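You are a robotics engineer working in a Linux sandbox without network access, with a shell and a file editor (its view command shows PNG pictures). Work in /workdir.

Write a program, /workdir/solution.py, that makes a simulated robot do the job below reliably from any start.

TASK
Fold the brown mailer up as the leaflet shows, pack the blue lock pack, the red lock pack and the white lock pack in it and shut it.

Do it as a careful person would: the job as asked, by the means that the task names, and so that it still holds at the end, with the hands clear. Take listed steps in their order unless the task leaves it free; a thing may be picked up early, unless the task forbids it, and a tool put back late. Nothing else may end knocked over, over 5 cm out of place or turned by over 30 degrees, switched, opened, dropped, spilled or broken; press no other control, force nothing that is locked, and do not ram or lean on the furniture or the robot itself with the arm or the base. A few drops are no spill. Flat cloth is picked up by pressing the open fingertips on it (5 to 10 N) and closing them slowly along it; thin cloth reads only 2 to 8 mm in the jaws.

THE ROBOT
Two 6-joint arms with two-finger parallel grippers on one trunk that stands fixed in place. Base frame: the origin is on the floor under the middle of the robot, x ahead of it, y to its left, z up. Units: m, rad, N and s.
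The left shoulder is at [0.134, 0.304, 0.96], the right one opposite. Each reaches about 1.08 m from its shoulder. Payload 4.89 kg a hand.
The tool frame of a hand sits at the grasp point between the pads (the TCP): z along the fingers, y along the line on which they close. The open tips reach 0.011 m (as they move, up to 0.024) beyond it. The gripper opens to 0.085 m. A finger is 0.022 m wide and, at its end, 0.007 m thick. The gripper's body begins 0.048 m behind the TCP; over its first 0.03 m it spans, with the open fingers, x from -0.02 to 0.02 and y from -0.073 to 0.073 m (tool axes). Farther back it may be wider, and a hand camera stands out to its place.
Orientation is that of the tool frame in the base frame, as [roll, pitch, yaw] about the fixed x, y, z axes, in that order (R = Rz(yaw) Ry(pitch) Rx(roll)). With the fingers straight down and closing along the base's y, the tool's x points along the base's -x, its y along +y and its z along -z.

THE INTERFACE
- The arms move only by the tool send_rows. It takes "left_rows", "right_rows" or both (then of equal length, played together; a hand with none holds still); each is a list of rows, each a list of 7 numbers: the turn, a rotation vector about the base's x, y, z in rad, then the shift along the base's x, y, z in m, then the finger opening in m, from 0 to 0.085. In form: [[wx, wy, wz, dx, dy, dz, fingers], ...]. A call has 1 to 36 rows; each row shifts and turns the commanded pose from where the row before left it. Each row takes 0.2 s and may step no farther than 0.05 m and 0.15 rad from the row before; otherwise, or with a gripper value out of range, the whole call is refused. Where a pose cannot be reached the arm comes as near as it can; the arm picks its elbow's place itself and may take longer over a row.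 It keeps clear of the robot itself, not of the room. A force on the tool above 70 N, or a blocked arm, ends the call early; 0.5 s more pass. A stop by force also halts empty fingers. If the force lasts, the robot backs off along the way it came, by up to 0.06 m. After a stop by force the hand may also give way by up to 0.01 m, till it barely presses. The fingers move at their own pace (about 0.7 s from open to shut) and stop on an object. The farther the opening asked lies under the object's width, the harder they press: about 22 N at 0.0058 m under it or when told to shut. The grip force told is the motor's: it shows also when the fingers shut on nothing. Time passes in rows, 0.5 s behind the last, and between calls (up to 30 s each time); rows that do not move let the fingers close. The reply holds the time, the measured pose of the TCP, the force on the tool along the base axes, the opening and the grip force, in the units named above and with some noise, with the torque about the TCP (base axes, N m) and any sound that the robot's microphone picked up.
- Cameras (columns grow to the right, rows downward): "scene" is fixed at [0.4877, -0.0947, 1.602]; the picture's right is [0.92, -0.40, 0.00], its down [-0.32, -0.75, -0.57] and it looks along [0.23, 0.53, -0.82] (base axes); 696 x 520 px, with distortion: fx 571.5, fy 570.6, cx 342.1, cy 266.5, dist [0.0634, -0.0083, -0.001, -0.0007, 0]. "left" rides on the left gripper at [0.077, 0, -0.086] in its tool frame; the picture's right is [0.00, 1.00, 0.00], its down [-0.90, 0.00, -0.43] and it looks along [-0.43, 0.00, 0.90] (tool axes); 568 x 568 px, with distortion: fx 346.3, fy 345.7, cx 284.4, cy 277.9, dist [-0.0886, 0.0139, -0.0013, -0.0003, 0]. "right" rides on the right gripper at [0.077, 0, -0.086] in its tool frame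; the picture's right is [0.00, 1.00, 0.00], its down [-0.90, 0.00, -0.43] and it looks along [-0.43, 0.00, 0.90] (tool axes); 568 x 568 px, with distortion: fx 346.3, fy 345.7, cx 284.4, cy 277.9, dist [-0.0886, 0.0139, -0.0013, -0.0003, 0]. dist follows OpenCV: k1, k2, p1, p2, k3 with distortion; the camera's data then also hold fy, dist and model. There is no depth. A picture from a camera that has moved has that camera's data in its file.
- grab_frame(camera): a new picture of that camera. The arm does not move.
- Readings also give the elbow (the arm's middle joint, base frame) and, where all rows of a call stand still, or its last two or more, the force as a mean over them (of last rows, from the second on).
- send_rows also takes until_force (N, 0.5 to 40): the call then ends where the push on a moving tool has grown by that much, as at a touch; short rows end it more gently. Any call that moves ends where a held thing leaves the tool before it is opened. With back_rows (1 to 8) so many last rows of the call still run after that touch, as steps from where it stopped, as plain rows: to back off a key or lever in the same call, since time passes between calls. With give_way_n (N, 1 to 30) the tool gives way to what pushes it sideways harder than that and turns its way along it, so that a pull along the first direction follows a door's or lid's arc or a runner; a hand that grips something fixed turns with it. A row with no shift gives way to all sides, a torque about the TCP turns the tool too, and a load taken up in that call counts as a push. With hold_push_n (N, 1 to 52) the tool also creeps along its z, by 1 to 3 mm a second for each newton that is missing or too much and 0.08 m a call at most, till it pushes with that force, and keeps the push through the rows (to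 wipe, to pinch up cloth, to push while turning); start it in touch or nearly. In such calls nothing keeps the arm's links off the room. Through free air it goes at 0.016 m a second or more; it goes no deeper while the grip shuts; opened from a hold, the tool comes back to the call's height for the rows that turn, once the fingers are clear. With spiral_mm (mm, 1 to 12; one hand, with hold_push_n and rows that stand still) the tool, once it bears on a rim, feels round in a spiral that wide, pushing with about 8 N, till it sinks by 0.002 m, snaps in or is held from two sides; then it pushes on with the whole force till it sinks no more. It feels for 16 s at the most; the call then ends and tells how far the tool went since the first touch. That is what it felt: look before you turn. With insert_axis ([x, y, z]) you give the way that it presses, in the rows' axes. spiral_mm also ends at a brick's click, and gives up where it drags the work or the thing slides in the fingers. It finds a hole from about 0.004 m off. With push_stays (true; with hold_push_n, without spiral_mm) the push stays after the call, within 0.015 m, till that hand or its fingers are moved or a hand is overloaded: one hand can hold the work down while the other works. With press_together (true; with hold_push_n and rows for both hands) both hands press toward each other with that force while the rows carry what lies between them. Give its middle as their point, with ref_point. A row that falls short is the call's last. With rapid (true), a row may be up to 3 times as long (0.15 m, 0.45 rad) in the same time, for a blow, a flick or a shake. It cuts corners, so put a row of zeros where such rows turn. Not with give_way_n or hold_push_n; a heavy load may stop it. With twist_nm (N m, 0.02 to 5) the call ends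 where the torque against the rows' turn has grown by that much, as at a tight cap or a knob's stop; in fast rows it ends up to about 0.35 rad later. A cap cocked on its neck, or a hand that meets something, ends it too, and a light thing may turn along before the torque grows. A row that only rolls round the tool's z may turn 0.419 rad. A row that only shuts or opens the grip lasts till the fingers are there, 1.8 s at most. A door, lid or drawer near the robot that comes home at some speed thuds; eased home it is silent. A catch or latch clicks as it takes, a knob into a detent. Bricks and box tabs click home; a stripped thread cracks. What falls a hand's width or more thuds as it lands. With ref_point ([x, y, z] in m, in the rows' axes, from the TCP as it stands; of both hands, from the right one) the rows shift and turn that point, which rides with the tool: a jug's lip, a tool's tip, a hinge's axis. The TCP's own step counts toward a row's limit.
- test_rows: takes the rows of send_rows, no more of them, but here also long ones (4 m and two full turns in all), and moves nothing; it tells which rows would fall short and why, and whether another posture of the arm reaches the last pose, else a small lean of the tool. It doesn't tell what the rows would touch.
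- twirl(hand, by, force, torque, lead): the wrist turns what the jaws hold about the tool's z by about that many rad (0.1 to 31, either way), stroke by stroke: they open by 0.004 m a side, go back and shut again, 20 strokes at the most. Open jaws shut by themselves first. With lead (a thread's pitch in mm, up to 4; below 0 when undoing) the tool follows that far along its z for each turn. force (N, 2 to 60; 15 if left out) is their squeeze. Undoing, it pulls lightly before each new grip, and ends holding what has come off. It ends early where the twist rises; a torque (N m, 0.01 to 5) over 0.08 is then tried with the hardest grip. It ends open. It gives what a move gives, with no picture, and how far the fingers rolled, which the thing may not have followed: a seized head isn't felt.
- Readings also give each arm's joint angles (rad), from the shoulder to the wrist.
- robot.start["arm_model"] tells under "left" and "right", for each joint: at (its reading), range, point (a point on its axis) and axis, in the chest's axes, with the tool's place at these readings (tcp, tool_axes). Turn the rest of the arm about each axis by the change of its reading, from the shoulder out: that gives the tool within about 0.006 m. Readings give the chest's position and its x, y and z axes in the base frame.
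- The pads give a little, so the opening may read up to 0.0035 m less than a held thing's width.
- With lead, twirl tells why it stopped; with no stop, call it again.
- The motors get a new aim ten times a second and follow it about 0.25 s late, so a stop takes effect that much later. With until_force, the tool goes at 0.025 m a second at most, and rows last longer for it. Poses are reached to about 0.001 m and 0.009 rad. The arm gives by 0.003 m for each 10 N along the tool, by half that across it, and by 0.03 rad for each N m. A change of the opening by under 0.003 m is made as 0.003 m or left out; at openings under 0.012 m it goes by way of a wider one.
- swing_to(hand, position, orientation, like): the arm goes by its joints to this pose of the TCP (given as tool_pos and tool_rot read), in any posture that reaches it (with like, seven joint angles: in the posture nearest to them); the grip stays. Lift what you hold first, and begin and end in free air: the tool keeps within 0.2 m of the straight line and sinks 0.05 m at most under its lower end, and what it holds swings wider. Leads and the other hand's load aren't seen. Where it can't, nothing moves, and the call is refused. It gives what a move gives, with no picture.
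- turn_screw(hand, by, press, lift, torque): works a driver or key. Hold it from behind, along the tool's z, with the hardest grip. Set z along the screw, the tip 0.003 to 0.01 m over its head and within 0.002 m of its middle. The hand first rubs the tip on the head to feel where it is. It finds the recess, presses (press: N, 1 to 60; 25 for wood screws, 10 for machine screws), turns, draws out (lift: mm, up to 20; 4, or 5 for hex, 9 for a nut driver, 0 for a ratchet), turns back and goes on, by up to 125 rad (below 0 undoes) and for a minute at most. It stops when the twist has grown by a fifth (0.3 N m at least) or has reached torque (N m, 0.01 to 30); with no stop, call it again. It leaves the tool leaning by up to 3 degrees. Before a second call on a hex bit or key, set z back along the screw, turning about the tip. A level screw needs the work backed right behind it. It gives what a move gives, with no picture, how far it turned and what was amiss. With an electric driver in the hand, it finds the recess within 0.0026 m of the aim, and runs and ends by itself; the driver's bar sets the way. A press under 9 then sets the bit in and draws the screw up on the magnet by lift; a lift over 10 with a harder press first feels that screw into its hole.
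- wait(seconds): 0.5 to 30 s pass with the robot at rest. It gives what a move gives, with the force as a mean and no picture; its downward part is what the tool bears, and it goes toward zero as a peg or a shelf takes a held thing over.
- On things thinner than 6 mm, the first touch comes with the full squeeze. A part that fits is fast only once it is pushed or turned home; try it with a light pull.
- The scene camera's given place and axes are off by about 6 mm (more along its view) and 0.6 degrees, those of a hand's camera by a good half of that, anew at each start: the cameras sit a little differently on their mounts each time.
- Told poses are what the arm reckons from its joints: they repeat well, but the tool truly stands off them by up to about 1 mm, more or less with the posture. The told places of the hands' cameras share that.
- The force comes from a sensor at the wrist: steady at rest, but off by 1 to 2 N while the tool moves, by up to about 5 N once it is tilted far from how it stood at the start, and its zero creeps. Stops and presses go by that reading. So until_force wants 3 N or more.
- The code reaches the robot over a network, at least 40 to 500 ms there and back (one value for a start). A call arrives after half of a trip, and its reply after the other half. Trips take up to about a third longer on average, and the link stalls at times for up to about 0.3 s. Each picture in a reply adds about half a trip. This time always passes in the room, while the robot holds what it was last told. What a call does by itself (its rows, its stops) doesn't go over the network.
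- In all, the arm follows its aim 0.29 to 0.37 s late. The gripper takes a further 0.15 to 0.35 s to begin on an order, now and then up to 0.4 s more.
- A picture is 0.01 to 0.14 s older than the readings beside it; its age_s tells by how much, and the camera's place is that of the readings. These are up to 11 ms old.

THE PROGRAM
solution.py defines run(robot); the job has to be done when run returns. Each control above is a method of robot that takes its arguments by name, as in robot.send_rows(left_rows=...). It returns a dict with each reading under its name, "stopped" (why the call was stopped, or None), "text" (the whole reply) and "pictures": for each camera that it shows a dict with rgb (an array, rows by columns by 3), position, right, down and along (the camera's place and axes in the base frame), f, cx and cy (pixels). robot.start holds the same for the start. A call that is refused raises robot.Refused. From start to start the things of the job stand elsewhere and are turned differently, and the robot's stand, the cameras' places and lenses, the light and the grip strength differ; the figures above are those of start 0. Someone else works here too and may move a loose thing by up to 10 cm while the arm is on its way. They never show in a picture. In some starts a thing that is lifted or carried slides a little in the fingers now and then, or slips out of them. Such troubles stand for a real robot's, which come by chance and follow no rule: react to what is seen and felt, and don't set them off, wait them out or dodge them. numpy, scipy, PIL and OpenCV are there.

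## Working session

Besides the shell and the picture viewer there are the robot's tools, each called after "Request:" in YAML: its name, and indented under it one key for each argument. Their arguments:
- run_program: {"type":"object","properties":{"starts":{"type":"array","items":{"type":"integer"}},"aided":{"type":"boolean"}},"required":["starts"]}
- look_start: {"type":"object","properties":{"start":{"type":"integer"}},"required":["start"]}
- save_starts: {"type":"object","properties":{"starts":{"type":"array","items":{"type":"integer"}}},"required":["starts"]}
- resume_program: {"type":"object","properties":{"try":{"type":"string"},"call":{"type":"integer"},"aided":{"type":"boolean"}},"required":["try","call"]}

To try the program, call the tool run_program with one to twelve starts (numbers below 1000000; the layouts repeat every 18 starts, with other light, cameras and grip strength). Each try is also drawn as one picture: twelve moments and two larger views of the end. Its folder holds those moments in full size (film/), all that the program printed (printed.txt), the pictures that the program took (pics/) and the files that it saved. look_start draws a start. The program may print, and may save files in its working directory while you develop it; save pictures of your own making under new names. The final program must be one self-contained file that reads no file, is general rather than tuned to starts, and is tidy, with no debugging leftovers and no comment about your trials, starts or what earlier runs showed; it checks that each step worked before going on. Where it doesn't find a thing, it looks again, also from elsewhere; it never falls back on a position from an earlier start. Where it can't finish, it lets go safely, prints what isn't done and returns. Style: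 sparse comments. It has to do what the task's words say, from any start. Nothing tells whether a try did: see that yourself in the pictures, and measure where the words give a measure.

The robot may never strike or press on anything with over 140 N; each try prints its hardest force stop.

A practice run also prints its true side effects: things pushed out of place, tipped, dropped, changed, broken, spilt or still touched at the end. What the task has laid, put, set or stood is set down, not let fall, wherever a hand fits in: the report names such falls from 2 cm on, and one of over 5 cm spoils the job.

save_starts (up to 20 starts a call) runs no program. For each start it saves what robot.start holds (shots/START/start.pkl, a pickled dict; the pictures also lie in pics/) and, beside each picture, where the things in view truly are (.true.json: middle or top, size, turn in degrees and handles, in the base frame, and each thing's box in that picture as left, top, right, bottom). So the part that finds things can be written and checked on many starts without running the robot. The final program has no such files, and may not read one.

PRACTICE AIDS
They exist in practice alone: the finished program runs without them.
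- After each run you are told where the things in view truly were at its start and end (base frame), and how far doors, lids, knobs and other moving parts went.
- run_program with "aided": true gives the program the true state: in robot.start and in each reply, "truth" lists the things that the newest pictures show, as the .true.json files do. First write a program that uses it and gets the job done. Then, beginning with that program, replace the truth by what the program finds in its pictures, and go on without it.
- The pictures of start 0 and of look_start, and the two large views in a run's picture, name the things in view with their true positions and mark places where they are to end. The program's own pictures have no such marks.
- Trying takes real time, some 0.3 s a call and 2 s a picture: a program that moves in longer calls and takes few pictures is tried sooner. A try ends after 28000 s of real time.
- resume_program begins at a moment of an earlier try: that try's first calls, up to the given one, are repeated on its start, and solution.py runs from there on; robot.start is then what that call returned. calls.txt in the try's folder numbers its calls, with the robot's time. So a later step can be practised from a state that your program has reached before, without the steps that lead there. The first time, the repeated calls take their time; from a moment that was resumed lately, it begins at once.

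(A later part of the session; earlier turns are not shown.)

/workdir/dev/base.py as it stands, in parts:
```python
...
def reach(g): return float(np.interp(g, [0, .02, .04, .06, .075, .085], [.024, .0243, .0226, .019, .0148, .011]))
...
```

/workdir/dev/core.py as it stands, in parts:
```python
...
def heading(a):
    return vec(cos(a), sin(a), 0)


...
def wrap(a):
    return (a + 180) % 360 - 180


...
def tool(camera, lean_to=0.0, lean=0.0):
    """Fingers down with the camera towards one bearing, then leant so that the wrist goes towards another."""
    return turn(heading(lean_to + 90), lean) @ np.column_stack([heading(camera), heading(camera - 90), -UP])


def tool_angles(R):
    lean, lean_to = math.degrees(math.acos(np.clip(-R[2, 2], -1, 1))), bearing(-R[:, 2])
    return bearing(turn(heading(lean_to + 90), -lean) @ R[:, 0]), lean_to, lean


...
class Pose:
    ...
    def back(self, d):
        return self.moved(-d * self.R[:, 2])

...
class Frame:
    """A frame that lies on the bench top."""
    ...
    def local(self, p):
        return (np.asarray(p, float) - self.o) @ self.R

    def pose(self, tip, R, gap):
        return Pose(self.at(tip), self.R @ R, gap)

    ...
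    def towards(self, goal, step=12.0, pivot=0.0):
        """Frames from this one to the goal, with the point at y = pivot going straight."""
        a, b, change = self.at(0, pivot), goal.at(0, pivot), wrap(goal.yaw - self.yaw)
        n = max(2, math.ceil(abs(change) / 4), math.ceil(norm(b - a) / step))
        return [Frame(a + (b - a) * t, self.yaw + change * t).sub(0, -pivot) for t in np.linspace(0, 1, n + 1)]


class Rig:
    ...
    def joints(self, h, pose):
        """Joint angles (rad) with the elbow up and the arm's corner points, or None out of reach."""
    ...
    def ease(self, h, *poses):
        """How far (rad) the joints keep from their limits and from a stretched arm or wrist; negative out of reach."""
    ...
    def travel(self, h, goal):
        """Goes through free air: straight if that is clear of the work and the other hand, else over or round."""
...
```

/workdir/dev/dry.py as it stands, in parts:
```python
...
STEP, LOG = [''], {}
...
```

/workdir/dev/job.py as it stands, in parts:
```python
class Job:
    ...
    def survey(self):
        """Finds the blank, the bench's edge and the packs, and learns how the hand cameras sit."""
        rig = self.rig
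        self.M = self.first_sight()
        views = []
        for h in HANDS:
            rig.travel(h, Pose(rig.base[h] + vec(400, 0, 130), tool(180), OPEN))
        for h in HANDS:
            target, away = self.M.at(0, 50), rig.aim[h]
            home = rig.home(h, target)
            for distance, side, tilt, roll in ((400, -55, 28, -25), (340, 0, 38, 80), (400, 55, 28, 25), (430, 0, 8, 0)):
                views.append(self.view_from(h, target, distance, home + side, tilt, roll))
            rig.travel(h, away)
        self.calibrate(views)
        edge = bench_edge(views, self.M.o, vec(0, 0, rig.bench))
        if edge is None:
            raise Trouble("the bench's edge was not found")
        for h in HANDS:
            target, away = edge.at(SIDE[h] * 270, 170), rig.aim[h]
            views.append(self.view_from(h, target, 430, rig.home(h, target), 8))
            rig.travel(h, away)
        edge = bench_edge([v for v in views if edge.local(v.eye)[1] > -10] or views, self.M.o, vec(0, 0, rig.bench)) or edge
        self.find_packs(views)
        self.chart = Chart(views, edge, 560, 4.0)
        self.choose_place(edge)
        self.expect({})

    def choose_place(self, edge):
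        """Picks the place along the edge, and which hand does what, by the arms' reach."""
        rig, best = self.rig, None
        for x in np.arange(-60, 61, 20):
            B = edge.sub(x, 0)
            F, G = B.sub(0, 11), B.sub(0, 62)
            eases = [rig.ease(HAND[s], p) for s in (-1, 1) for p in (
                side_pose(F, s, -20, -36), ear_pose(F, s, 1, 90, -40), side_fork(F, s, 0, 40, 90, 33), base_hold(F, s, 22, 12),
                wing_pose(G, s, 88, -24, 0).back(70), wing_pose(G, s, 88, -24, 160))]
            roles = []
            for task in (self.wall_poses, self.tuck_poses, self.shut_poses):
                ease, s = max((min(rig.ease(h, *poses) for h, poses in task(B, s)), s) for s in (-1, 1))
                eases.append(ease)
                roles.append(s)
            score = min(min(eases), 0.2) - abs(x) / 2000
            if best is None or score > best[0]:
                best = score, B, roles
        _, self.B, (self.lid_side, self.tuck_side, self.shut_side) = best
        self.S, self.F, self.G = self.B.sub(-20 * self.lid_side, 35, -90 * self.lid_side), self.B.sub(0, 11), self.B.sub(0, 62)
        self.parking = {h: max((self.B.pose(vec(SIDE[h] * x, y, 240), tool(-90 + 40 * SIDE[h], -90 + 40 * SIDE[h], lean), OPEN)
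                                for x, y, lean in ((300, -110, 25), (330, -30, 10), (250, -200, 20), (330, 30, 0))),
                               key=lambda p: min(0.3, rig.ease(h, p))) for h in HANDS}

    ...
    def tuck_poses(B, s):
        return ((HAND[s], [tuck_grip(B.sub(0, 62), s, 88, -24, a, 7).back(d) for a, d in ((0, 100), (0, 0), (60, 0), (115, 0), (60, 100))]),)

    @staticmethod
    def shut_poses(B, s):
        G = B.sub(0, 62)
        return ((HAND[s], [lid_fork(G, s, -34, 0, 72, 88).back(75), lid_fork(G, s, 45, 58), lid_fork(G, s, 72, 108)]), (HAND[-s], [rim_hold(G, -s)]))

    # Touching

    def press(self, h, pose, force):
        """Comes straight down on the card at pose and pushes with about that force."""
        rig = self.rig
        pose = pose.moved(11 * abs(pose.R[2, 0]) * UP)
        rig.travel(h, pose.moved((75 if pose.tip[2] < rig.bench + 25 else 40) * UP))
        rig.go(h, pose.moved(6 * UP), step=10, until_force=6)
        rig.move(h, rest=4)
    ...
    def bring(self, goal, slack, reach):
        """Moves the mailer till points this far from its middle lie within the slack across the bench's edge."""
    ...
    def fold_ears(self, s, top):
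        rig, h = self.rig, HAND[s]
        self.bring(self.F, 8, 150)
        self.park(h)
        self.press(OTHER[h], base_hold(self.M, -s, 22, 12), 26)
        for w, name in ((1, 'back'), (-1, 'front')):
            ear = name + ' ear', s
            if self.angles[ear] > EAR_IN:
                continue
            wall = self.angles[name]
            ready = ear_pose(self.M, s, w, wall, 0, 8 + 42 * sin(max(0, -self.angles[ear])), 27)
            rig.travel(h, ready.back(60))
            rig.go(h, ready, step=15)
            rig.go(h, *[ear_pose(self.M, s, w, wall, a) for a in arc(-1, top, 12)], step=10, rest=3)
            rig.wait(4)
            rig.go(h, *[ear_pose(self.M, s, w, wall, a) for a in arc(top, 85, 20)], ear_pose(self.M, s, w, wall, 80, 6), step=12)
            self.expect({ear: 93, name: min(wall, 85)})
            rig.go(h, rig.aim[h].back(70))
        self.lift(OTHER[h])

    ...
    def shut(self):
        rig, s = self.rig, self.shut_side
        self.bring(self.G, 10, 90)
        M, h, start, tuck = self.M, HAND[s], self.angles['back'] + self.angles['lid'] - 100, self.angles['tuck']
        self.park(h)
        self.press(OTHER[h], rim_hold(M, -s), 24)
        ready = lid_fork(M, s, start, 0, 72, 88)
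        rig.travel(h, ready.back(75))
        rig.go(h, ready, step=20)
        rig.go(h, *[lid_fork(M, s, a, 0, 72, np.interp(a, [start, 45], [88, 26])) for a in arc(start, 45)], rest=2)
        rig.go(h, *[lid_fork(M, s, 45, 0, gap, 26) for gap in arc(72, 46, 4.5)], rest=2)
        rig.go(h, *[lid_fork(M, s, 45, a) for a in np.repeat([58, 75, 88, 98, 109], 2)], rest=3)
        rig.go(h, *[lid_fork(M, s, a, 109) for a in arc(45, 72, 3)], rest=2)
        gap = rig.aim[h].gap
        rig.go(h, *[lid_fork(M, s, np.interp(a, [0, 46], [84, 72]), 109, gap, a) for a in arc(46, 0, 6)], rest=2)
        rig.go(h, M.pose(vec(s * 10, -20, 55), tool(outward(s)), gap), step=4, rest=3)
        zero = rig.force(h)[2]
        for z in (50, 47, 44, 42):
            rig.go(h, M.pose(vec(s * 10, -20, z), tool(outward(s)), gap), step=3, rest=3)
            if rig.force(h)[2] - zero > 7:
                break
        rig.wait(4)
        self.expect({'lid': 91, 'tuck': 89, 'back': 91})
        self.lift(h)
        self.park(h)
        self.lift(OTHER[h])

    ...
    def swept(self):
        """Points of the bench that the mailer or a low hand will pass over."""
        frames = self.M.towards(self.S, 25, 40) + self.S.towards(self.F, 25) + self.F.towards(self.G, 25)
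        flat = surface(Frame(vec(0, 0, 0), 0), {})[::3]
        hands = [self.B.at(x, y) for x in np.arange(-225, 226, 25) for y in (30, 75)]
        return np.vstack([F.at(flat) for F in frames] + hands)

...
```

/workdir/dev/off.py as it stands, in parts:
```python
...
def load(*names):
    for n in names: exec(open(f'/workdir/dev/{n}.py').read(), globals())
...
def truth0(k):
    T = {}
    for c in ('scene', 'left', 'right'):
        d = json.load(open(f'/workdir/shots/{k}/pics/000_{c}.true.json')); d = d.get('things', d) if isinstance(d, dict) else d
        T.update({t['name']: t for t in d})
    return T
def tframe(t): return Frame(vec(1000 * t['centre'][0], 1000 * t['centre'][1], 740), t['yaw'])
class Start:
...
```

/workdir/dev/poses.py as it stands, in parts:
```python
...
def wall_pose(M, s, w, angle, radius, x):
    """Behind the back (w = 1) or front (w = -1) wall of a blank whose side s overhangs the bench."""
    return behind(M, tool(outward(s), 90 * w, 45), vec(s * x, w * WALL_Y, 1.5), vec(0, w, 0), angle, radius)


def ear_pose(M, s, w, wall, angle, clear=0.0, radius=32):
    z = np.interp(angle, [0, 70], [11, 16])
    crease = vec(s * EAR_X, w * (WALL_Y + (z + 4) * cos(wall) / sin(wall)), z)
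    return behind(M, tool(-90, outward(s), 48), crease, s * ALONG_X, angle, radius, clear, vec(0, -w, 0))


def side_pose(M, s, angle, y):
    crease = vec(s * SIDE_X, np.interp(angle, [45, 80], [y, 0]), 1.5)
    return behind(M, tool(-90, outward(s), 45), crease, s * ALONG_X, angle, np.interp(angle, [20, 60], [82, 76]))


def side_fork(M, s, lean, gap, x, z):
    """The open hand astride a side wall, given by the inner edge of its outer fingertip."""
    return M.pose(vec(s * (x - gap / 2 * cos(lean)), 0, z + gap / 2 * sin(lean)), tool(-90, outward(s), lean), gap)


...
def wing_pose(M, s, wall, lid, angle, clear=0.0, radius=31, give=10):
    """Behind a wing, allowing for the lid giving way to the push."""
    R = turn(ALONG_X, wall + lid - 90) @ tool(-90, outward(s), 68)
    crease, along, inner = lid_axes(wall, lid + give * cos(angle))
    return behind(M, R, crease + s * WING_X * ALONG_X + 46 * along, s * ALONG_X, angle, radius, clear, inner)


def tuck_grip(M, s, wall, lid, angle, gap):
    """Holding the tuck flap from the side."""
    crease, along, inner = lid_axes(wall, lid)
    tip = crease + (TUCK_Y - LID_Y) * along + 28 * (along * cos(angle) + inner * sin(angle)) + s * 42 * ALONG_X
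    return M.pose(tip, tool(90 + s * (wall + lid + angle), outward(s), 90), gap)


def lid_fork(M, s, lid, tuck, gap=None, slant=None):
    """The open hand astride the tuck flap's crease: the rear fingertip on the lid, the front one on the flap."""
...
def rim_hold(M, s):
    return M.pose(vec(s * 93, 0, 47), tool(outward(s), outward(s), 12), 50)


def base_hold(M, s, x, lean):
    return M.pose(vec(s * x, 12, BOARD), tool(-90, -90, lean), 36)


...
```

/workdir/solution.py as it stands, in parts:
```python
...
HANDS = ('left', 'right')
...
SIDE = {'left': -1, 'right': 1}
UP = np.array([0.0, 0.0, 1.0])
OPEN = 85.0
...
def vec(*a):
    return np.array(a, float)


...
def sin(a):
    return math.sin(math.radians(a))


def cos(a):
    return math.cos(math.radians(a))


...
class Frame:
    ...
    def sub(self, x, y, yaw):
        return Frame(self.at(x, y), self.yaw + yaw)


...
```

```bash
cd /workdir/dev; cat off.py dry.py dbg.py
```

```text
# offline helpers
import pickle, json, glob, time, sys
def load(*names):
    for n in names: exec(open(f'/workdir/dev/{n}.py').read(), globals())
load('core', 'model', 'see')
def start(k): return pickle.load(open(f'/workdir/shots/{k}/start.pkl', 'rb'))
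def truth0(k):
    T = {}
    for c in ('scene', 'left', 'right'):
        d = json.load(open(f'/workdir/shots/{k}/pics/000_{c}.true.json')); d = d.get('things', d) if isinstance(d, dict) else d
        T.update({t['name']: t for t in d})
    return T
def tframe(t): return Frame(vec(1000 * t['centre'][0], 1000 * t['centre'][1], 740), t['yaw'])
class Start:
    def __init__(self, k): self.start = start(k)
def screens(rig):
    b = [rig.body(h, rig.aim[h]) for h in HANDS]
    return np.vstack([x[0] for x in b]), np.concatenate([x[1] for x in b])
exec(open('/workdir/dev/off.py').read()); load('poses', 'job')
class Fake:
    def __init__(self, k): self.start = start(k); self.s = dict(self.start); self.s['text'] = ''; self.t = 0; self.k = k
    def wait(self, seconds): self.t += seconds; return self.s
    def send_rows(self, left_rows=None, right_rows=None, **o):
        h, rows = ('left', left_rows) if left_rows else ('right', right_rows)
        R = Rotation.from_euler('xyz', self.s[h + '_tool_rot']); p = np.array(self.s[h + '_tool_pos'], float)
        for r in rows:
            assert norm(r[:3]) <= .15 and norm(r[3:6]) <= .05 and 0 <= r[6] <= .085, (STEP[0], r)
            R = Rotation.from_rotvec(r[:3]) * R; p = p + r[3:6]; self.t += max(.2, norm(r[3:6]) / .025 * ('until_force' in o))
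            pose = Pose(1000 * p + R.as_matrix()[:, 2] * tip_length(1000 * r[6]), R.as_matrix(), 1000 * r[6]); rig = self.job.rig
            c, rr = rig.body(h, pose); c2, r2 = rig.body(OTHER[h], rig.aim[OTHER[h]])
            e, d = rig.ease(h, pose), (cdist(c, c2) - rr[:, None] - r2).min()
            L = LOG.setdefault(STEP[0], [9, 999, ''])
            if e < L[0]: j = rig.joints(h, pose); L[0], L[2] = e, h[0] + str(None if j is None else j[0].round(1).tolist())
            L[1] = min(L[1], d)
        g = rows[-1][6]; self.t += .7
        if STEP[0].endswith('carry') and g == 0: g = .003
        self.s = {**self.s, h + '_tool_pos': p, h + '_tool_rot': R.as_euler('xyz'), h + '_finger_gap': g + (.006 if g in (.028, .06) else 0), 'stopped': None}
        return self.s
STEP, LOG = [''], {}
class Dry(Job):
    def snap(self, camera, picture=None): return None
    def first_sight(self): return tframe(self.T['brown mailer'])
    def calibrate(self, v): pass
    def follow(self, v): self.expect({})
    def find_packs(self, v): self.packs = {c: tframe(self.T[c + ' lock pack']) for c in COLOURS}
    def check_pack(self, c, v): pass
    def press(self, h, pose, force):
        self.rig.travel(h, pose.moved(75 * UP)); self.rig.go(h, pose)
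def tag(name):
    f = getattr(Job, name)
    def g(self, *a):
        old = STEP[0]; STEP[0] = name + ''.join(str(x)[:2] for x in a[:1] if isinstance(x, (int, str))) if name not in ('look', 'carry', 'drag') else name
        try: return f(self, *a)
        finally: STEP[0] = old
    setattr(Dry, name, g)
for n in 'survey look drag carry fold_wall fold_ears roll_side click_side fold_wing fold_tuck shut pack move_aside'.split(): tag(n)
_Chart = Chart
def dry(k):
    global bench_edge, Chart, print
    r = Fake(k); job = r.job = Dry(r); job.T = truth0(k); LOG.clear()
    a = -135 if k in (1, 11, 13, 14) else -90
    V = [Job.snap(job, c, r.start['pictures'][c]) for c in ('scene', 'left', 'right')]
    def bench_edge(v, near, robot):
        E = Frame(570 * heading(a + 90) + 740 * UP, a); return E.sub(E.local(near)[0], 0)
    Chart = lambda v, *x: _Chart(V, *x)
    class E0:
        eye = vec(1000, 0, 0)
    job.snap = lambda *x: E0
    import builtins; print = lambda *a, **k: None
    try: job.work()
    except Trouble as t: builtins.print('TROUBLE', t)
    print = builtins.print
    print(k, f't={r.t:.0f} x={job.B.o @ job.B.R[:, 0]:.0f} roles', job.lid_side, job.tuck_side, job.shut_side, [n for n in LOG if 'aside' in n], ' '.join(f'{n}:{v[0]:.2f}{v[2] if v[0] < .05 else ""}/{v[1]:.0f}' for n, v in LOG.items() if v[0] < .12 or v[1] < 15))
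    return job
if __name__ == '__main__':
    for k in map(int, sys.argv[1:]): dry(k)

import pickle
TRUTH = {}
def note(rep):
    tr = rep.get('truth')
    if isinstance(tr, dict): tr = tr.get('things', tr)
    new = {}
    for t in tr or []: new[t['name'].replace('brown mailer ', '')] = t
    TRUTH.update(new); return new
def snap(rig, cam='scene', tag='', save=None):
    rep = rig.robot.grab_frame(camera=cam); new = note(rep)
    if save: pickle.dump((rep['pictures'][cam], new), open(save + '.pkl', 'wb'))
    m = TRUTH['brown mailer']
    a = {''.join(w[0] for w in k.split()): t['now'] for k, t in sorted(new.items()) if 'now' in t}
    print(f"[{rig.last['time']:.0f}] {tag}", np.round(np.array(m['centre']) * 1000), m['yaw'], m['tilt'], ' '.join(f'{k}={v:.0f}' for k, v in a.items() if abs(v) > 1), '' if 'brown mailer' in new else 'STALE')
    rig.keep_off = surface(true_frame(), true_angles())
    return rep['pictures'][cam]
def true_frame():
    m = TRUTH['brown mailer']; return Frame([m['centre'][0] * 1000, m['centre'][1] * 1000, 740], m['yaw'])
def say(rig, h, tag, M=None, F0=0):
    p = rig.measured(h, rig.aim[h].gap); R = np.eye(3) if M is None else M.R
    print(f"[{rig.last['time']:.0f}] {tag} {h[0]} err={np.round((p.tip - rig.aim[h].tip) @ R, 1)} F={np.round((rig.force(h) - F0) @ R, 1)} gap={rig.gap(h):.1f}", rig.last['stopped'] or '', [l for l in rig.last['text'].split('\n') if not l.startswith(('left', 'right', 'chest', 'time'))] or '')
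NAMES = {'front': 'front wall', 'back': 'back wall', 'lid': 'lid', 'tuck': 'tuck flap'}
for _s, _n in ((-1, 'left '), (1, 'right ')):
    NAMES.update({(k, _s): _n + v for k, v in {'front ear': 'front ear', 'back ear': 'back ear', 'wing': 'lid wing', 'outer': 'outer wall', 'top': 'wall top', 'inner': 'inner wall'}.items()})
def true_angles(): return {k: TRUTH[v]['now'] for k, v in NAMES.items() if v in TRUTH}
def seed(**a):
    for k, v in a.items(): TRUTH.setdefault(NAMES[k], {'now': v})
```

View /workdir/start0/pics/000_scene.png

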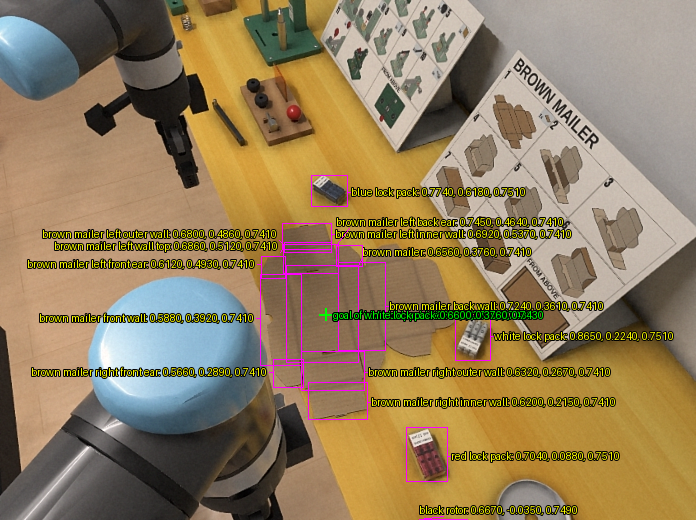

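```bash
cd /workdir/dev; time python3 dry.py 1 13 11 14; python3 - <<'E'
exec(open('/workdir/dev/off.py').read())
for k in range(18):
    T=truth0(k); a=-135 if k in (1,11,13,14) else -90
    E=Frame(570*heading(a+90)+740*UP,a)
    print(k,' '.join(f"{n.split()[0] if 'pack' in n or n=='brown mailer' else n[:10]}:{E.local(tframe(t).o)[:2].round().astype(int).tolist()}"+(f"{wrap(t['yaw']-a):.0f}" if n=='brown mailer' else '') for n,t in T.items() if (n=='brown mailer' or 'pack' in n)))
E
```

```text
1 t=682 x=-425 roles 1 1 1 ['move_asidebl', 'move_asidere'] look:-1.00lNone/80 fold_wall1:-1.00lNone/34 fold_wall-1:0.04l[0.1, 1.4, 0.2, 1.1, 1.0, -0.8]/15 fold_ears-1:-1.00lNone/21 roll_side1:0.21/6 roll_side-1:-1.00lNone/6 fold_wing-1:-1.00lNone/50 fold_tuck11:-0.13r[-0.3, 1.1, 1.7, 4.3, 0.5, 3.1]/58 shut:-1.00lNone/-4
13 t=661 x=-402 roles 1 1 1 ['move_asidere'] look:-1.00lNone/80 fold_wall1:-1.00lNone/34 fold_ears-1:-1.00lNone/21 roll_side1:0.16/6 roll_side-1:-1.00lNone/6 fold_wing-1:-1.00lNone/50 fold_tuck11:-0.13r[-0.3, 1.1, 1.7, 4.4, 0.5, 3.1]/58 shut:-1.00lNone/-4
11 t=662 x=-356 roles 1 1 1 ['move_asidere'] look:-1.00lNone/80 fold_wall1:0.00r[-0.6, 0.6, 2.8, 3.6, 0.8, 0.3]/34 fold_ears-1:-1.00lNone/21 fold_ears1:0.11/22 roll_side1:0.04r[-0.5, 0.6, 2.8, 3.6, 0.8, 0.4]/6 roll_side-1:0.01l[0.1, 1.4, 0.2, 1.1, 1.0, -0.8]/6 fold_wing-1:-1.00lNone/50 fold_tuck11:-0.13r[-0.4, 1.0, 1.8, 4.4, 0.4, 3.1]/58 packre:0.42/-27 shut:0.01l[0.5, 1.2, 0.2, 1.4, 1.4, -1.9]/-4
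14 t=676 x=-413 roles 1 1 1 ['move_asidere', 'move_asidebl'] look:-1.00lNone/80 fold_wall1:-1.00lNone/34 fold_ears-1:-1.00lNone/21 roll_side1:0.18/6 roll_side-1:-1.00lNone/6 fold_wing-1:-1.00lNone/50 fold_tuck11:-0.13r[-0.3, 1.1, 1.7, 4.4, 0.5, 3.1]/58 move_asidebl:0.28/-14 packbl:0.33/-1 shut:-1.00lNone/-4
0 brown:[-376, 86]-13 blue:[-618, 204] red:[-88, 134] white:[-224, 295]
1 brown:[-425, 220]-180 blue:[-675, 202] red:[-181, 88] white:[-110, 192]
2 brown:[-323, 148]1 blue:[-533, 318] red:[-27, 293] white:[-117, 224]
3 brown:[-381, 115]-16 blue:[-636, 115] red:[-133, 288] white:[-122, 164]
4 brown:[-363, 179]-141 blue:[-676, 265] red:[-9, 220] white:[-118, 182]
5 brown:[-390, 150]13 blue:[-596, 233] red:[-117, 121] white:[-104, 292]
6 brown:[356, 150]-32 blue:[62, 233] red:[640, 182] white:[621, 268]
7 brown:[-392, 138]-28 blue:[-606, 334] red:[-154, 239] white:[-64, 223]
8 brown:[-365, 128]28 blue:[-622, 199] red:[-97, 107] white:[-156, 276]
9 brown:[-362, 106]-21 blue:[-507, 312] red:[-132, 230] white:[-108, 69]
10 brown:[-336, 95]-11 blue:[-575, 259] red:[-70, 224] white:[-16, 361]
11 brown:[-356, 131]40 blue:[-607, 146] red:[-127, 138] white:[-122, 238]
12 brown:[-315, 243]174 blue:[-558, 178] red:[-147, 65] white:[-69, 168]
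13 brown:[-402, 216]157 blue:[-690, 167] red:[-204, 69] white:[-152, 320]
14 brown:[-413, 133]10 blue:[-637, 213] red:[-153, 57] white:[-167, 242]
15 brown:[-405, 121]1 blue:[-668, 212] red:[-66, 223] white:[-170, 289]
16 brown:[356, 146]30 blue:[91, 267] red:[619, 282] white:[603, 93]
17 brown:[-409, 110]-27 blue:[-626, 245] red:[-155, 170] white:[-147, 268]
real	0m5.293s
user	0m5.720s
sys	0m0.255s
```

```bash
cd /workdir/dev; cat > /tmp/c.py <<'E'
exec(open('/workdir/dev/off.py').read()); load('poses','job')
for k in (1,6,0):
    r=Start(k); job=Job(r); rig=job.rig
    a=-135 if k in (1,11,13,14) else -90
    E=Frame(570*heading(a+90)+740*UP,a)
    print(k,{h:E.local(rig.base[h]).round() for h in HANDS})
    T=truth0(k); print({n[:14]:E.local(tframe(t).o)[:2].round().astype(int).tolist() for n,t in T.items() if 'mailer' not in n and 'goal' not in n})
    for x in (np.arange(-460,-180,40) if k!=6 else (300,340,380)):
        if k==0 and x<-400: continue
        B=E.sub(x,0); F,G=B.sub(0,11),B.sub(0,62)
        out=[]
        for s in (-1,1):
            out.append(' '.join(f'{rig.ease(HAND[s],p):5.2f}' for p in (side_pose(F, s, -20, -36), ear_pose(F, s, 1, 90, -40), side_fork(F, s, 0, 40, 90, 33), base_hold(F, s, 22, 12),
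                wing_pose(G, s, 88, -24, 0).back(70), wing_pose(G, s, 88, -24, 160))))
        for task in (job.wall_poses, job.tuck_poses, job.shut_poses):
            out.append(' '.join(f'{min(rig.ease(h, *poses) for h, poses in task(B, s)):5.2f}' for s in (-1,1)))
        print(x,' | '.join(out))
E
python3 /tmp/c.py
```

```text
1 {'left': array([-339., -825.,  220.]), 'right': array([ 255., -231.,  220.])}
{'blue lock pack': [-675, 202], 'red lock pack': [-181, 88], 'white lock pac': [-110, 192], 'black rotor': [35, 97], 'round metal li': [45, 227], 'white baffle r': [170, 107], 'clear drum': [190, 257]}
-460 -1.00 -1.00  0.61  0.90 -1.00 -1.00 |  0.49  0.77  1.00  1.00  0.28  0.42 | -1.00 -1.00 | -1.00 -1.00 | -1.00 -1.00
-420 -0.01 -1.00  0.66  0.93 -1.00 -1.00 |  0.39  0.67  1.00  1.00  0.26  0.38 | -1.00  0.08 | -1.00 -1.00 | -1.00  0.04
-380  0.28 -1.00  0.70  0.95 -1.00 -1.00 |  0.30  0.58  0.99  1.00  0.24  0.33 | -1.00  0.09 | -1.00 -1.00 | -1.00  0.19
-340  0.44 -1.00  0.72  0.96 -1.00 -1.00 |  0.20  0.49  0.88  0.95  0.25  0.29 |  0.07 -0.01 | -1.00 -1.00 | -1.00  0.27
-300  0.56 -1.00  0.74  0.96 -1.00 -1.00 |  0.10  0.40  0.77  0.83  0.28  0.26 |  0.09 -0.09 | -1.00 -1.00 | -1.00  0.33
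-260  0.65 -1.00  0.74  0.95 -1.00 -1.00 |  0.01  0.33  0.67  0.72  0.33  0.24 | -0.01 -0.15 | -1.00 -1.00 | -1.00  0.37
-220  0.73 -1.00  0.73  0.93 -1.00 -1.00 | -0.07  0.26  0.57  0.62  0.40  0.25 | -0.09 -0.17 | -1.00 -1.00 | -1.00  0.39
6 {'left': array([-420., -510.,  220.]), 'right': array([ 420., -510.,  220.])}
{'blue lock pack': [62, 233], 'red lock pack': [640, 182], 'white lock pac': [621, 268], 'pivot pin': [-33, 159], 'steel press le': [-83, 79], 'red lever ball': [-30, 212], 'black thumb nu': [-155, 163], 'flat tooling b': [-85, 187]}
300  0.77  0.73  0.75  0.69  0.25  0.30 |  0.78  0.76  0.72  0.60  0.72  0.61 |  0.65  0.75 | -1.00  0.37 | -1.00  0.48
340  0.80  0.75  0.56  0.48  0.26  0.33 |  0.84  0.79  0.71  0.58  0.75  0.65 |  0.68  0.77 | -1.00  0.42 | -1.00  0.46
380  0.82  0.77  0.31  0.15  0.27  0.36 |  0.91  0.82  0.71  0.57  0.64  0.69 |  0.69  0.80 | -1.00  0.47 | -1.00  0.46
0 {'left': array([-420., -510.,  220.]), 'right': array([ 420., -510.,  220.])}
{'blue lock pack': [-618, 204], 'red lock pack': [-88, 134], 'white lock pac': [-224, 295], 'black rotor': [35, 97]}
-380  0.91  0.82  0.71  0.57  0.64  0.69 |  0.82  0.77  0.31  0.15  0.27  0.36 |  0.80  0.70 |  0.47 -1.00 |  0.46 -1.00
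-340  0.84  0.79  0.71  0.58  0.75  0.65 |  0.80  0.75  0.57  0.48  0.26  0.33 |  0.77  0.68 |  0.42 -1.00 |  0.47 -1.00
-300  0.78  0.76  0.72  0.60  0.72  0.60 |  0.77  0.73  0.75  0.69  0.25  0.30 |  0.75  0.65 |  0.37 -1.00 |  0.49 -1.00
-260  0.73  0.74  0.73  0.63  0.68  0.56 |  0.75  0.71  0.91  0.87  0.24  0.28 |  0.73  0.62 |  0.31 -1.00 |  0.45 -1.00
-220  0.69  0.71  0.76  0.66  0.63  0.51 |  0.73  0.69  1.00  1.00  0.25  0.26 |  0.71  0.60 |  0.26 -1.00 |  0.39 -1.00
```

```bash
cd /workdir/dev; cat > /tmp/c.py <<'E'
exec(open('/workdir/dev/off.py').read()); load('poses','job')
for k in (1,):
    r=Start(k); job=Job(r); rig=job.rig
    a=-135 if k in (1,11,13,14) else -90
    E=Frame(570*heading(a+90)+740*UP,a)
    for x in (-400,-360,-320):
      for rot in (0,15,25,35,45,60):
        B=E.sub(x,0); F,G=B.sub(0,11,rot),B.sub(0,10+90*sin(abs(rot))+48*cos(rot),rot)
        out=[]
        for s in (-1,1):
            out.append(' '.join(f'{rig.ease(HAND[s],*p):5.2f}' for p in ([ear_pose(F, s, 1, 90, -40)],[ear_pose(G, s, 1, 90, -40)], 
                [wing_pose(G, s, 88, -24, 0).back(70),wing_pose(G, s, 88, -24, 0)], [wing_pose(G, s, 88, -24, 160)],
                [tuck_grip(G, s, 88, -24, a, 7).back(d) for a, d in ((0, 100), (0, 0), (60, 0), (115, 0), (60, 100))],
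                [lid_fork(G, s, -34, 0, 72, 88).back(75), lid_fork(G, s, 45, 58), lid_fork(G, s, 72, 108)],[rim_hold(G, s)],[base_hold(G,s,14,27)])))
        print(x,rot,' | '.join(out))
E
python3 /tmp/c.py
```

```text
-400 0 -1.00 -1.00 -1.00 -1.00 -1.00 -1.00  0.18  0.99 |  0.63  0.71  0.25  0.36 -1.00  0.54  0.89  0.91
-400 15  0.13 -1.00 -1.00 -1.00 -1.00 -1.00  0.37  0.90 |  0.67  0.66  0.25  0.24 -1.00 -1.00  1.00  1.00
-400 25  0.61 -1.00 -1.00 -1.00 -1.00 -1.00  0.48  0.82 |  0.64  0.63  0.31  0.27 -1.00 -1.00  1.00  1.00
-400 35  0.63  0.41 -1.00  0.11 -1.00 -1.00  0.59  0.75 |  0.63  0.64  0.39  0.35  0.03 -1.00  1.00  1.00
-400 45  0.65  0.66  0.24  0.25 -1.00 -1.00  0.69  0.66 |  0.65  0.67  0.32  0.45  0.02 -1.00  1.00  1.00
-400 60  0.73  0.76  0.27  0.36 -1.00 -1.00  0.82  0.52 |  0.72  0.56 -1.00 -1.00 -1.00 -1.00  1.00  1.00
-360 0 -1.00 -1.00 -1.00 -1.00 -1.00 -1.00  0.28  1.00 |  0.53  0.62  0.24  0.31 -1.00  0.72  0.79  0.92
-360 15  0.32 -1.00 -1.00 -1.00 -1.00 -1.00  0.44  0.90 |  0.66  0.64  0.27  0.25 -1.00  0.24  0.90  0.98
-360 25  0.64  0.07 -1.00 -1.00 -1.00 -1.00  0.54  0.83 |  0.63  0.63  0.34  0.29 -0.07 -1.00  1.00  0.96
-360 35  0.63  0.52  0.08  0.25 -1.00 -1.00  0.64  0.75 |  0.64  0.65  0.43  0.38  0.08 -1.00  1.00  0.95
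-360 45  0.66  0.67  0.24  0.25 -1.00 -1.00  0.73  0.66 |  0.67  0.69  0.47  0.48  0.22 -1.00  1.00  0.94
-360 60  0.75  0.78  0.29  0.39 -1.00 -1.00  0.85  0.51 |  0.74  0.71 -1.00  0.26 -1.00 -1.00  1.00  0.95
-320 0 -1.00 -1.00 -1.00 -1.00 -1.00 -1.00  0.34  1.00 |  0.45  0.54  0.24  0.28 -1.00  0.85  0.69  0.90
-320 15  0.45 -1.00 -1.00 -1.00 -1.00 -1.00  0.49  0.90 |  0.63  0.64  0.30  0.26 -1.00  0.49  0.81  0.86
-320 25  0.64  0.26 -1.00 -1.00 -1.00 -1.00  0.58  0.82 |  0.63  0.64  0.38  0.32 -0.01  0.18  0.90  0.85
-320 35  0.64  0.60  0.26  0.25 -1.00 -1.00  0.67  0.73 |  0.65  0.66  0.47  0.42  0.13 -1.00  1.00  0.84
-320 45  0.67  0.69  0.24  0.27 -1.00 -1.00  0.76  0.64 |  0.68  0.70  0.57  0.52  0.26 -1.00  1.00  0.83
-320 60  0.77  0.81  0.32  0.42 -1.00 -1.00  0.87  0.48 |  0.76  0.79 -1.00  0.47 -1.00 -1.00  0.97  0.84
```

```bash
cd /workdir/dev; cat > /tmp/c.py <<'E'
exec(open('/workdir/dev/off.py').read()); load('poses','job')
r=Start(1); job=Job(r); rig=job.rig
a=-135
E=Frame(570*heading(a+90)+740*UP,a)
for x,rot in ((-320,25),(-320,35),(-290,30),(-290,35)):
    B=E.sub(x,0); G=B.sub(0,10+90*sin(abs(rot))+48*cos(rot),rot)
    print(x,rot)
    s=1
    for p in [lid_fork(G, s, -34, 0, 72, 88).back(75),lid_fork(G, s, -34, 0, 72, 88),lid_fork(G, s, 0, 0, 72, 62), lid_fork(G, s, 45, 0,72,26), lid_fork(G, s, 45, 58), lid_fork(G, s, 45, 109), lid_fork(G, s, 72, 108), G.pose(vec(10,-20,50),tool(0),30)]:
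        j=rig.joints('right',p); print('  ',None if j is None else j[0].round(2), np.round(tool_angles(G.R.T@p.R)), G.local(p.tip).round())
E
python3 /tmp/c.py
```

```text
-320 25
   [-0.07  1.1   0.38  0.87  1.41 -1.35] [-0. 90. 36.] [ 25.  97. 181.]
   [-0.06  0.95  0.83  1.17  1.4  -1.33] [-0. 90. 36.] [ 25.  53. 120.]
   [-0.03  0.75  1.15  1.44  1.42 -1.29] [-0. 90. 28.] [ 25.  16. 127.]
   [ 0.    0.6   1.48  1.77  1.46 -1.24] [-0. 90. 19.] [ 25. -30. 105.]
   [-0.01  0.63  1.42  1.72  1.45 -1.25] [-0. 90. 20.] [ 25. -17. 101.]
   [ 0.04  0.51  1.7   2.2   1.57 -1.18] [-0. 90.  0.] [ 25. -12.  93.]
   [ 0.14  0.52  2.05  2.98  1.78 -1.13] [ -0. -90.  26.] [ 25. -26.  62.]
   [ 0.07  0.57  1.73  2.3   1.57 -1.15] [  -0. -180.    0.] [ 10. -20.  50.]
-320 35
   None [-0. 90. 36.] [ 25.  97. 181.]
   [-0.03  1.03  0.67  1.08  1.48 -1.45] [-0. 90. 36.] [ 25.  53. 120.]
   [-0.01  0.8   1.06  1.38  1.5  -1.43] [-0. 90. 28.] [ 25.  16. 127.]
   [ 0.01  0.63  1.43  1.73  1.51 -1.4 ] [-0. 90. 19.] [ 25. -30. 105.]
   [ 0.    0.67  1.36  1.68  1.51 -1.41] [-0. 90. 20.] [ 25. -17. 101.]
   [ 0.02  0.52  1.67  2.19  1.57 -1.37] [-0. 90.  0.] [ 25. -12.  93.]
   [ 0.08  0.52  2.07  3.03  1.68 -1.35] [ -0. -90.  26.] [ 25. -26.  62.]
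   [ 0.05  0.58  1.71  2.3   1.57 -1.35] [  -0. -180.    0.] [ 10. -20.  50.]
-290 30
   [-0.08  1.05  0.48  0.91  1.47 -1.42] [-0. 90. 36.] [ 25.  97. 181.]
   [-0.07  0.92  0.89  1.19  1.46 -1.42] [-0. 90. 36.] [ 25.  53. 120.]
   [-0.05  0.72  1.21  1.45  1.47 -1.39] [-0. 90. 28.] [ 25.  16. 127.]
   [-0.03  0.56  1.54  1.78  1.5  -1.35] [ 0. 90. 19.] [ 25. -30. 105.]
   [-0.03  0.6   1.48  1.73  1.49 -1.36] [ 0. 90. 20.] [ 25. -17. 101.]
   [-0.    0.46  1.77  2.23  1.57 -1.31] [ 0. 90.  0.] [ 25. -12.  93.]
   [ 0.07  0.48  2.14  3.06  1.72 -1.27] [  0. -90.  26.] [ 25. -26.  62.]
   [ 0.03  0.53  1.8   2.33  1.57 -1.28] [   0. -180.    0.] [ 10. -20.  50.]
-290 35
   [-0.06  1.12  0.34  0.83  1.5  -1.48] [-0. 90. 36.] [ 25.  97. 181.]
   [-0.05  0.95  0.83  1.15  1.5  -1.47] [-0. 90. 36.] [ 25.  53. 120.]
   [-0.04  0.74  1.17  1.43  1.51 -1.45] [-0. 90. 28.] [ 25.  16. 127.]
   [-0.03  0.57  1.52  1.77  1.52 -1.43] [-0. 90. 19.] [ 25. -30. 105.]
   [-0.03  0.61  1.45  1.71  1.52 -1.44] [-0. 90. 20.] [ 25. -17. 101.]
   [-0.01  0.47  1.76  2.22  1.57 -1.41] [-0. 90.  0.] [ 25. -12.  93.]
   [ 0.04  0.48  2.15  3.08  1.66 -1.38] [ -0. -90.  26.] [ 25. -26.  62.]
   [ 0.02  0.53  1.8   2.33  1.57 -1.38] [  -0. -180.    0.] [ 10. -20.  50.]
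```

```bash
cd /workdir/dev; python3 - <<'E'
s=open('job.py').read()
a=s.index("    def choose_place(self, edge):"); b=s.index("    # Touching")
new='''    def choose_places(self, edge):
        """Picks where the mailer lies for each stage, and which hand does what, by the arms' reach."""
        rig = self.rig

        def both(poses):
            return min(rig.ease(HAND[s], p) for s in (-1, 1) for p in poses(s))

        def either(task):
            return max((min(rig.ease(HAND[s], *task(s)[0]), rig.ease(HAND[-s], *task(s)[1])), s) for s in (-1, 1))

        def walls(S, s):
            return ([wall_pose(S, s, 1, -10, 160, 59).back(70), wall_pose(S, s, 1, 158, 35, -10)],
                    [wall_pose(S, s, -1, -30, 42, 59).back(70), wall_pose(S, s, -1, 158, 35, 59)])

        options = []
        for x in range(-60, 61, 20):
            B = edge.sub(x, 0)
            F = B.sub(0, 11)
            ease, side = either(lambda s: walls(B.sub(-20 * s, 35, -90 * s), s))
            ease = min(ease, both(lambda s: (side_pose(F, s, -20, -36), side_fork(F, s, 0, 40, 90, 33), base_hold(F, s, 22, 12))))
            options.append((min(ease, 0.2) - abs(x) / 2000, B, F, side))
        _, self.B, self.F, s = max(options, key=lambda o: o[0])
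        self.lid_side, self.S = s, self.B.sub(-20 * s, 35, -90 * s)

        options = []
        for yaw in range(-30, 31, 5):
            E = self.F.sub(0, abs(yaw) / 2, yaw)
            options.append((min(0.25, both(lambda s: (ear_pose(E, s, 1, 90, -40), ear_pose(E, s, 1, 90, 0, 30).back(60)))) - abs(yaw) / 500, E))
        self.E = max(options, key=lambda o: o[0])[1]

        options = []
        for x, yaw in itertools.product(range(-60, 61, 20), range(-40, 41, 5)):
            G = edge.sub(x + np.clip(edge.local(self.B.o)[0], -30, 30), max(62, 4 + 90 * sin(abs(yaw)) + 48 * cos(yaw)), yaw)
            tuck, tuck_side = either(lambda s: ([tuck_grip(G, s, 88, -24, a, 7).back(d) for a, d in ((0, 100), (0, 0), (60, 0), (115, 0), (60, 100))], []))
            shut, shut_side = either(lambda s: ([lid_fork(G, s, -34, 0, 72, 88).back(55), lid_fork(G, s, 72, 108)], [rim_hold(G, -s)]))
            wings = both(lambda s: (wing_pose(G, s, 88, -24, 0).back(70), wing_pose(G, s, 88, -24, 0), wing_pose(G, s, 88, -24, 160)))
            options.append((min(tuck, shut, wings, 0.2) - abs(x) / 2000 - abs(yaw) / 1000, G, tuck_side, shut_side))
        _, self.G, self.tuck_side, self.shut_side = max(options, key=lambda o: o[0])

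        self.parking = {h: max((self.B.pose(vec(SIDE[h] * x, y, 240), tool(-90 + 40 * SIDE[h], -90 + 40 * SIDE[h], lean), OPEN)
                                for x, y, lean in ((300, -110, 25), (330, -30, 10), (250, -200, 20), (330, 30, 0))),
                               key=lambda p: min(0.3, rig.ease(h, p))) for h in HANDS}

'''
s=s[:a]+new+s[b:]
s=s.replace("self.choose_place(edge)","self.choose_places(edge)")
s=s.replace("""        rig, h = self.rig, HAND[s]
        self.bring(self.F, 8, 150)""","""        rig, h = self.rig, HAND[s]
        self.bring(self.E, 8, 100)""")
s=s.replace("rig.travel(h, ready.back(75))\n        rig.go(h, ready, step=20)\n        rig.go(h, *[lid_fork","rig.travel(h, ready.back(55))\n        rig.go(h, ready, step=20)\n        rig.go(h, *[lid_fork")
s=s.replace("frames = self.M.towards(self.S, 25, 40) + self.S.towards(self.F, 25) + self.F.towards(self.G, 25)","frames = self.M.towards(self.S, 25, 40) + self.S.towards(self.E, 25) + self.F.towards(self.G, 25)")
open('job.py','w').write(s)
s=open('dry.py').read()
s=s.replace("roles', job.lid_side,","E={wrap(job.E.yaw-job.B.yaw):.0f} G={job.B.local(job.G.o)[0]:.0f},{wrap(job.G.yaw-job.B.yaw):.0f} roles', job.lid_side,")
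open('dry.py','w').write(s)
E
python3 dry.py 1 13 11 14 0 6
```

```text
1 t=683 x=-405 E=25 G=0,0 roles 1 1 1 ['move_asidere'] look:-1.00lNone/80 fold_wall1:-1.00lNone/34 roll_side1:0.16/6 roll_side-1:-1.00lNone/6 fold_wing-1:-1.00lNone/50 fold_tuck11:-0.13r[-0.3, 1.1, 1.7, 4.4, 0.5, 3.1]/58 shut:-1.00lNone/-4
13 t=684 x=-402 E=25 G=0,0 roles 1 1 1 ['move_asidere'] look:-1.00lNone/80 fold_wall1:-1.00lNone/34 roll_side1:0.16/6 roll_side-1:-1.00lNone/6 fold_wing-1:-1.00lNone/50 fold_tuck11:-0.13r[-0.3, 1.1, 1.7, 4.4, 0.5, 3.1]/58 shut:-1.00lNone/-4
11 t=709 x=-396 E=25 G=70,35 roles 1 1 1 ['move_asidebl', 'move_asidere'] fold_wall1:-1.00lNone/34 roll_side1:0.14/6 roll_side-1:-1.00lNone/6 fold_wing-1:0.07/50 fold_tuck11:0.12/58 packre:-1.00lNone/-39 shut:-1.00rNone/-4
14 t=698 x=-393 E=25 G=0,0 roles 1 1 1 ['move_asidere', 'move_asidebl'] look:-1.00lNone/80 fold_wall1:-1.00lNone/34 roll_side1:0.13/6 roll_side-1:-1.00lNone/6 fold_wing-1:-1.00lNone/50 fold_tuck11:-0.13r[-0.3, 1.1, 1.8, 4.4, 0.5, 3.1]/58 move_asidebl:0.28/-27 packbl:0.33/-13 shut:-1.00lNone/-4
0 t=648 x=-376 E=0 G=0,0 roles -1 -1 -1 [] survey:0.11/-20 fold_ears-1:0.08/21 roll_side1:0.35/6 roll_side-1:0.08/6 fold_tuck11:0.10/58 fold_wing-1:0.10/50 shut:0.26/-4
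6 t=641 x=356 E=0 G=0,0 roles 1 1 1 [] survey:0.18/-6 roll_side1:0.29/6 roll_side-1:0.48/6 shut:0.25/-4
```

```bash
cd /workdir/dev; python3 - <<'E'
s=open('dry.py').read()
s=s.replace("L[0], L[2] = e, h[0] + str(None if j is None else j[0].round(1).tolist())","L[0], L[2] = e, h[0] + str((self.job.B.local(pose.tip).round().tolist(), np.round(tool_angles(self.job.B.R.T @ pose.R)).tolist()) if j is None else j[0].round(1).tolist())")
s=s.replace("L = LOG.setdefault(STEP[0], [9, 999, ''])","L = LOG.setdefault(STEP[0], [9, 999, '', 999, 999])\n            if self.job.B: q = self.job.B.local(c); L[3] = min(L[3], (375 + .35 * q[:, 2] - q[:, 1] - rr).min()); far = np.arange(len(c)) > 7; L[4] = min(L[4], (q[:, 2] - rr)[far & (q[:, 1] + rr > 0)].min(initial=999))")
s=s.replace("""/{v[1]:.0f}' for n, v in LOG.items() if v[0] < .12 or v[1] < 15))""","""/{v[1]:.0f}' + (f'/back{v[3]:.0f}' if v[3] < 30 else '') + (f'/low{v[4]:.0f}' if v[4] < 25 else '') for n, v in LOG.items() if v[0] < .1 or v[1] < 5 or v[3] < 30 or v[4] < 25))""")
open('dry.py','w').write(s)
s=open('job.py').read()
s=s.replace("for x, yaw in itertools.product(range(-60, 61, 20), range(-40, 41, 5)):","for x, yaw in itertools.product(range(-120, 121, 20), range(-40, 41, 5)):")
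s=s.replace("G = edge.sub(x + np.clip(edge.local(self.B.o)[0], -30, 30), max(","G = edge.sub(x, max(")
open('job.py','w').write(s)
E
python3 dry.py 1 13 11 14 0 6
```

```text
1 t=705 x=-405 E=25 G=100,35 roles 1 1 1 ['move_asidere', 'move_asidewh'] look:0.27/80/back11 fold_wall1:-1.00l([-44.0, 57.0, 78.0], [-180.0, -180.0, 35.0])/34/low6 fold_wall-1:0.19/15/low10 roll_side1:0.16/6/low7 roll_side-1:-1.00l([-208.0, -23.0, 47.0], [-96.0, -177.0, 43.0])/6/low7 fold_tuck11:0.14/58/back-42 fold_wing1:0.43/50/back-65 packbl:0.31/113/low16 shut:-1.00r([66.0, 188.0, 225.0], [35.0, 125.0, 41.0])/-4
13 t=694 x=-402 E=25 G=120,40 roles 1 1 1 ['move_asidere'] look:0.28/57/back-15 fold_wall1:-1.00l([-44.0, 57.0, 78.0], [180.0, -180.0, 35.0])/34/low6 fold_wall-1:0.21/15/low10 roll_side1:0.16/6/low7 roll_side-1:-1.00l([-208.0, -23.0, 47.0], [-96.0, -177.0, 43.0])/6/low7 fold_tuck11:0.24/58/back-68 fold_wing1:0.51/50/back-89 packbl:0.47/111/low14 shut:-1.00r([78.0, 188.0, 225.0], [40.0, 130.0, 41.0])/-4
11 t=724 x=-396 E=25 G=100,40 roles 1 1 1 ['move_asidebl', 'move_asidere', 'move_asidewh'] look:0.28/80/back-15 fold_wall1:-1.00l([-44.0, 57.0, 93.0], [-180.0, -180.0, 35.0])/34/low6 fold_wall-1:0.25/15/low10 roll_side1:0.14/6/low7 roll_side-1:-1.00l([-224.0, -25.0, 25.0], [-90.0, -180.0, 45.0])/6/low7 fold_tuck11:0.22/58/back-70 fold_wing1:0.49/50/back-89 shut:-1.00r([58.0, 188.0, 225.0], [40.0, 130.0, 41.0])/-4
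14 t=720 x=-393 E=25 G=100,40 roles 1 1 1 ['move_asidere', 'move_asidewh', 'move_asidebl'] look:0.28/80/back-15 fold_wall1:-1.00l([-44.0, 57.0, 93.0], [180.0, -180.0, 35.0])/34/low6 fold_wall-1:0.26/15/low10 roll_side1:0.13/6/low7 roll_side-1:-1.00l([-224.0, -25.0, 25.0], [-90.0, -180.0, 45.0])/6/low7 fold_tuck11:0.23/58/back-70 fold_wing1:0.50/50/back-89 move_asidebl:0.28/-27 packbl:0.33/-13 shut:-1.00r([58.0, 188.0, 225.0], [40.0, 130.0, 41.0])/-4
0 t=648 x=-376 E=0 G=0,0 roles -1 -1 -1 [] survey:0.11/-20 fold_wall1:0.75/34/low6 fold_wall-1:0.71/15/low10 fold_ears-1:0.08/21 roll_side1:0.35/6/low7 roll_side-1:0.08/6/low7 shut:0.26/-4
6 t=641 x=356 E=0 G=0,0 roles 1 1 1 [] survey:0.18/-6 fold_wall1:0.73/34/low6 fold_wall-1:0.69/15/low10 roll_side1:0.29/6/low7 roll_side-1:0.48/6/low7 shut:0.25/-4
```

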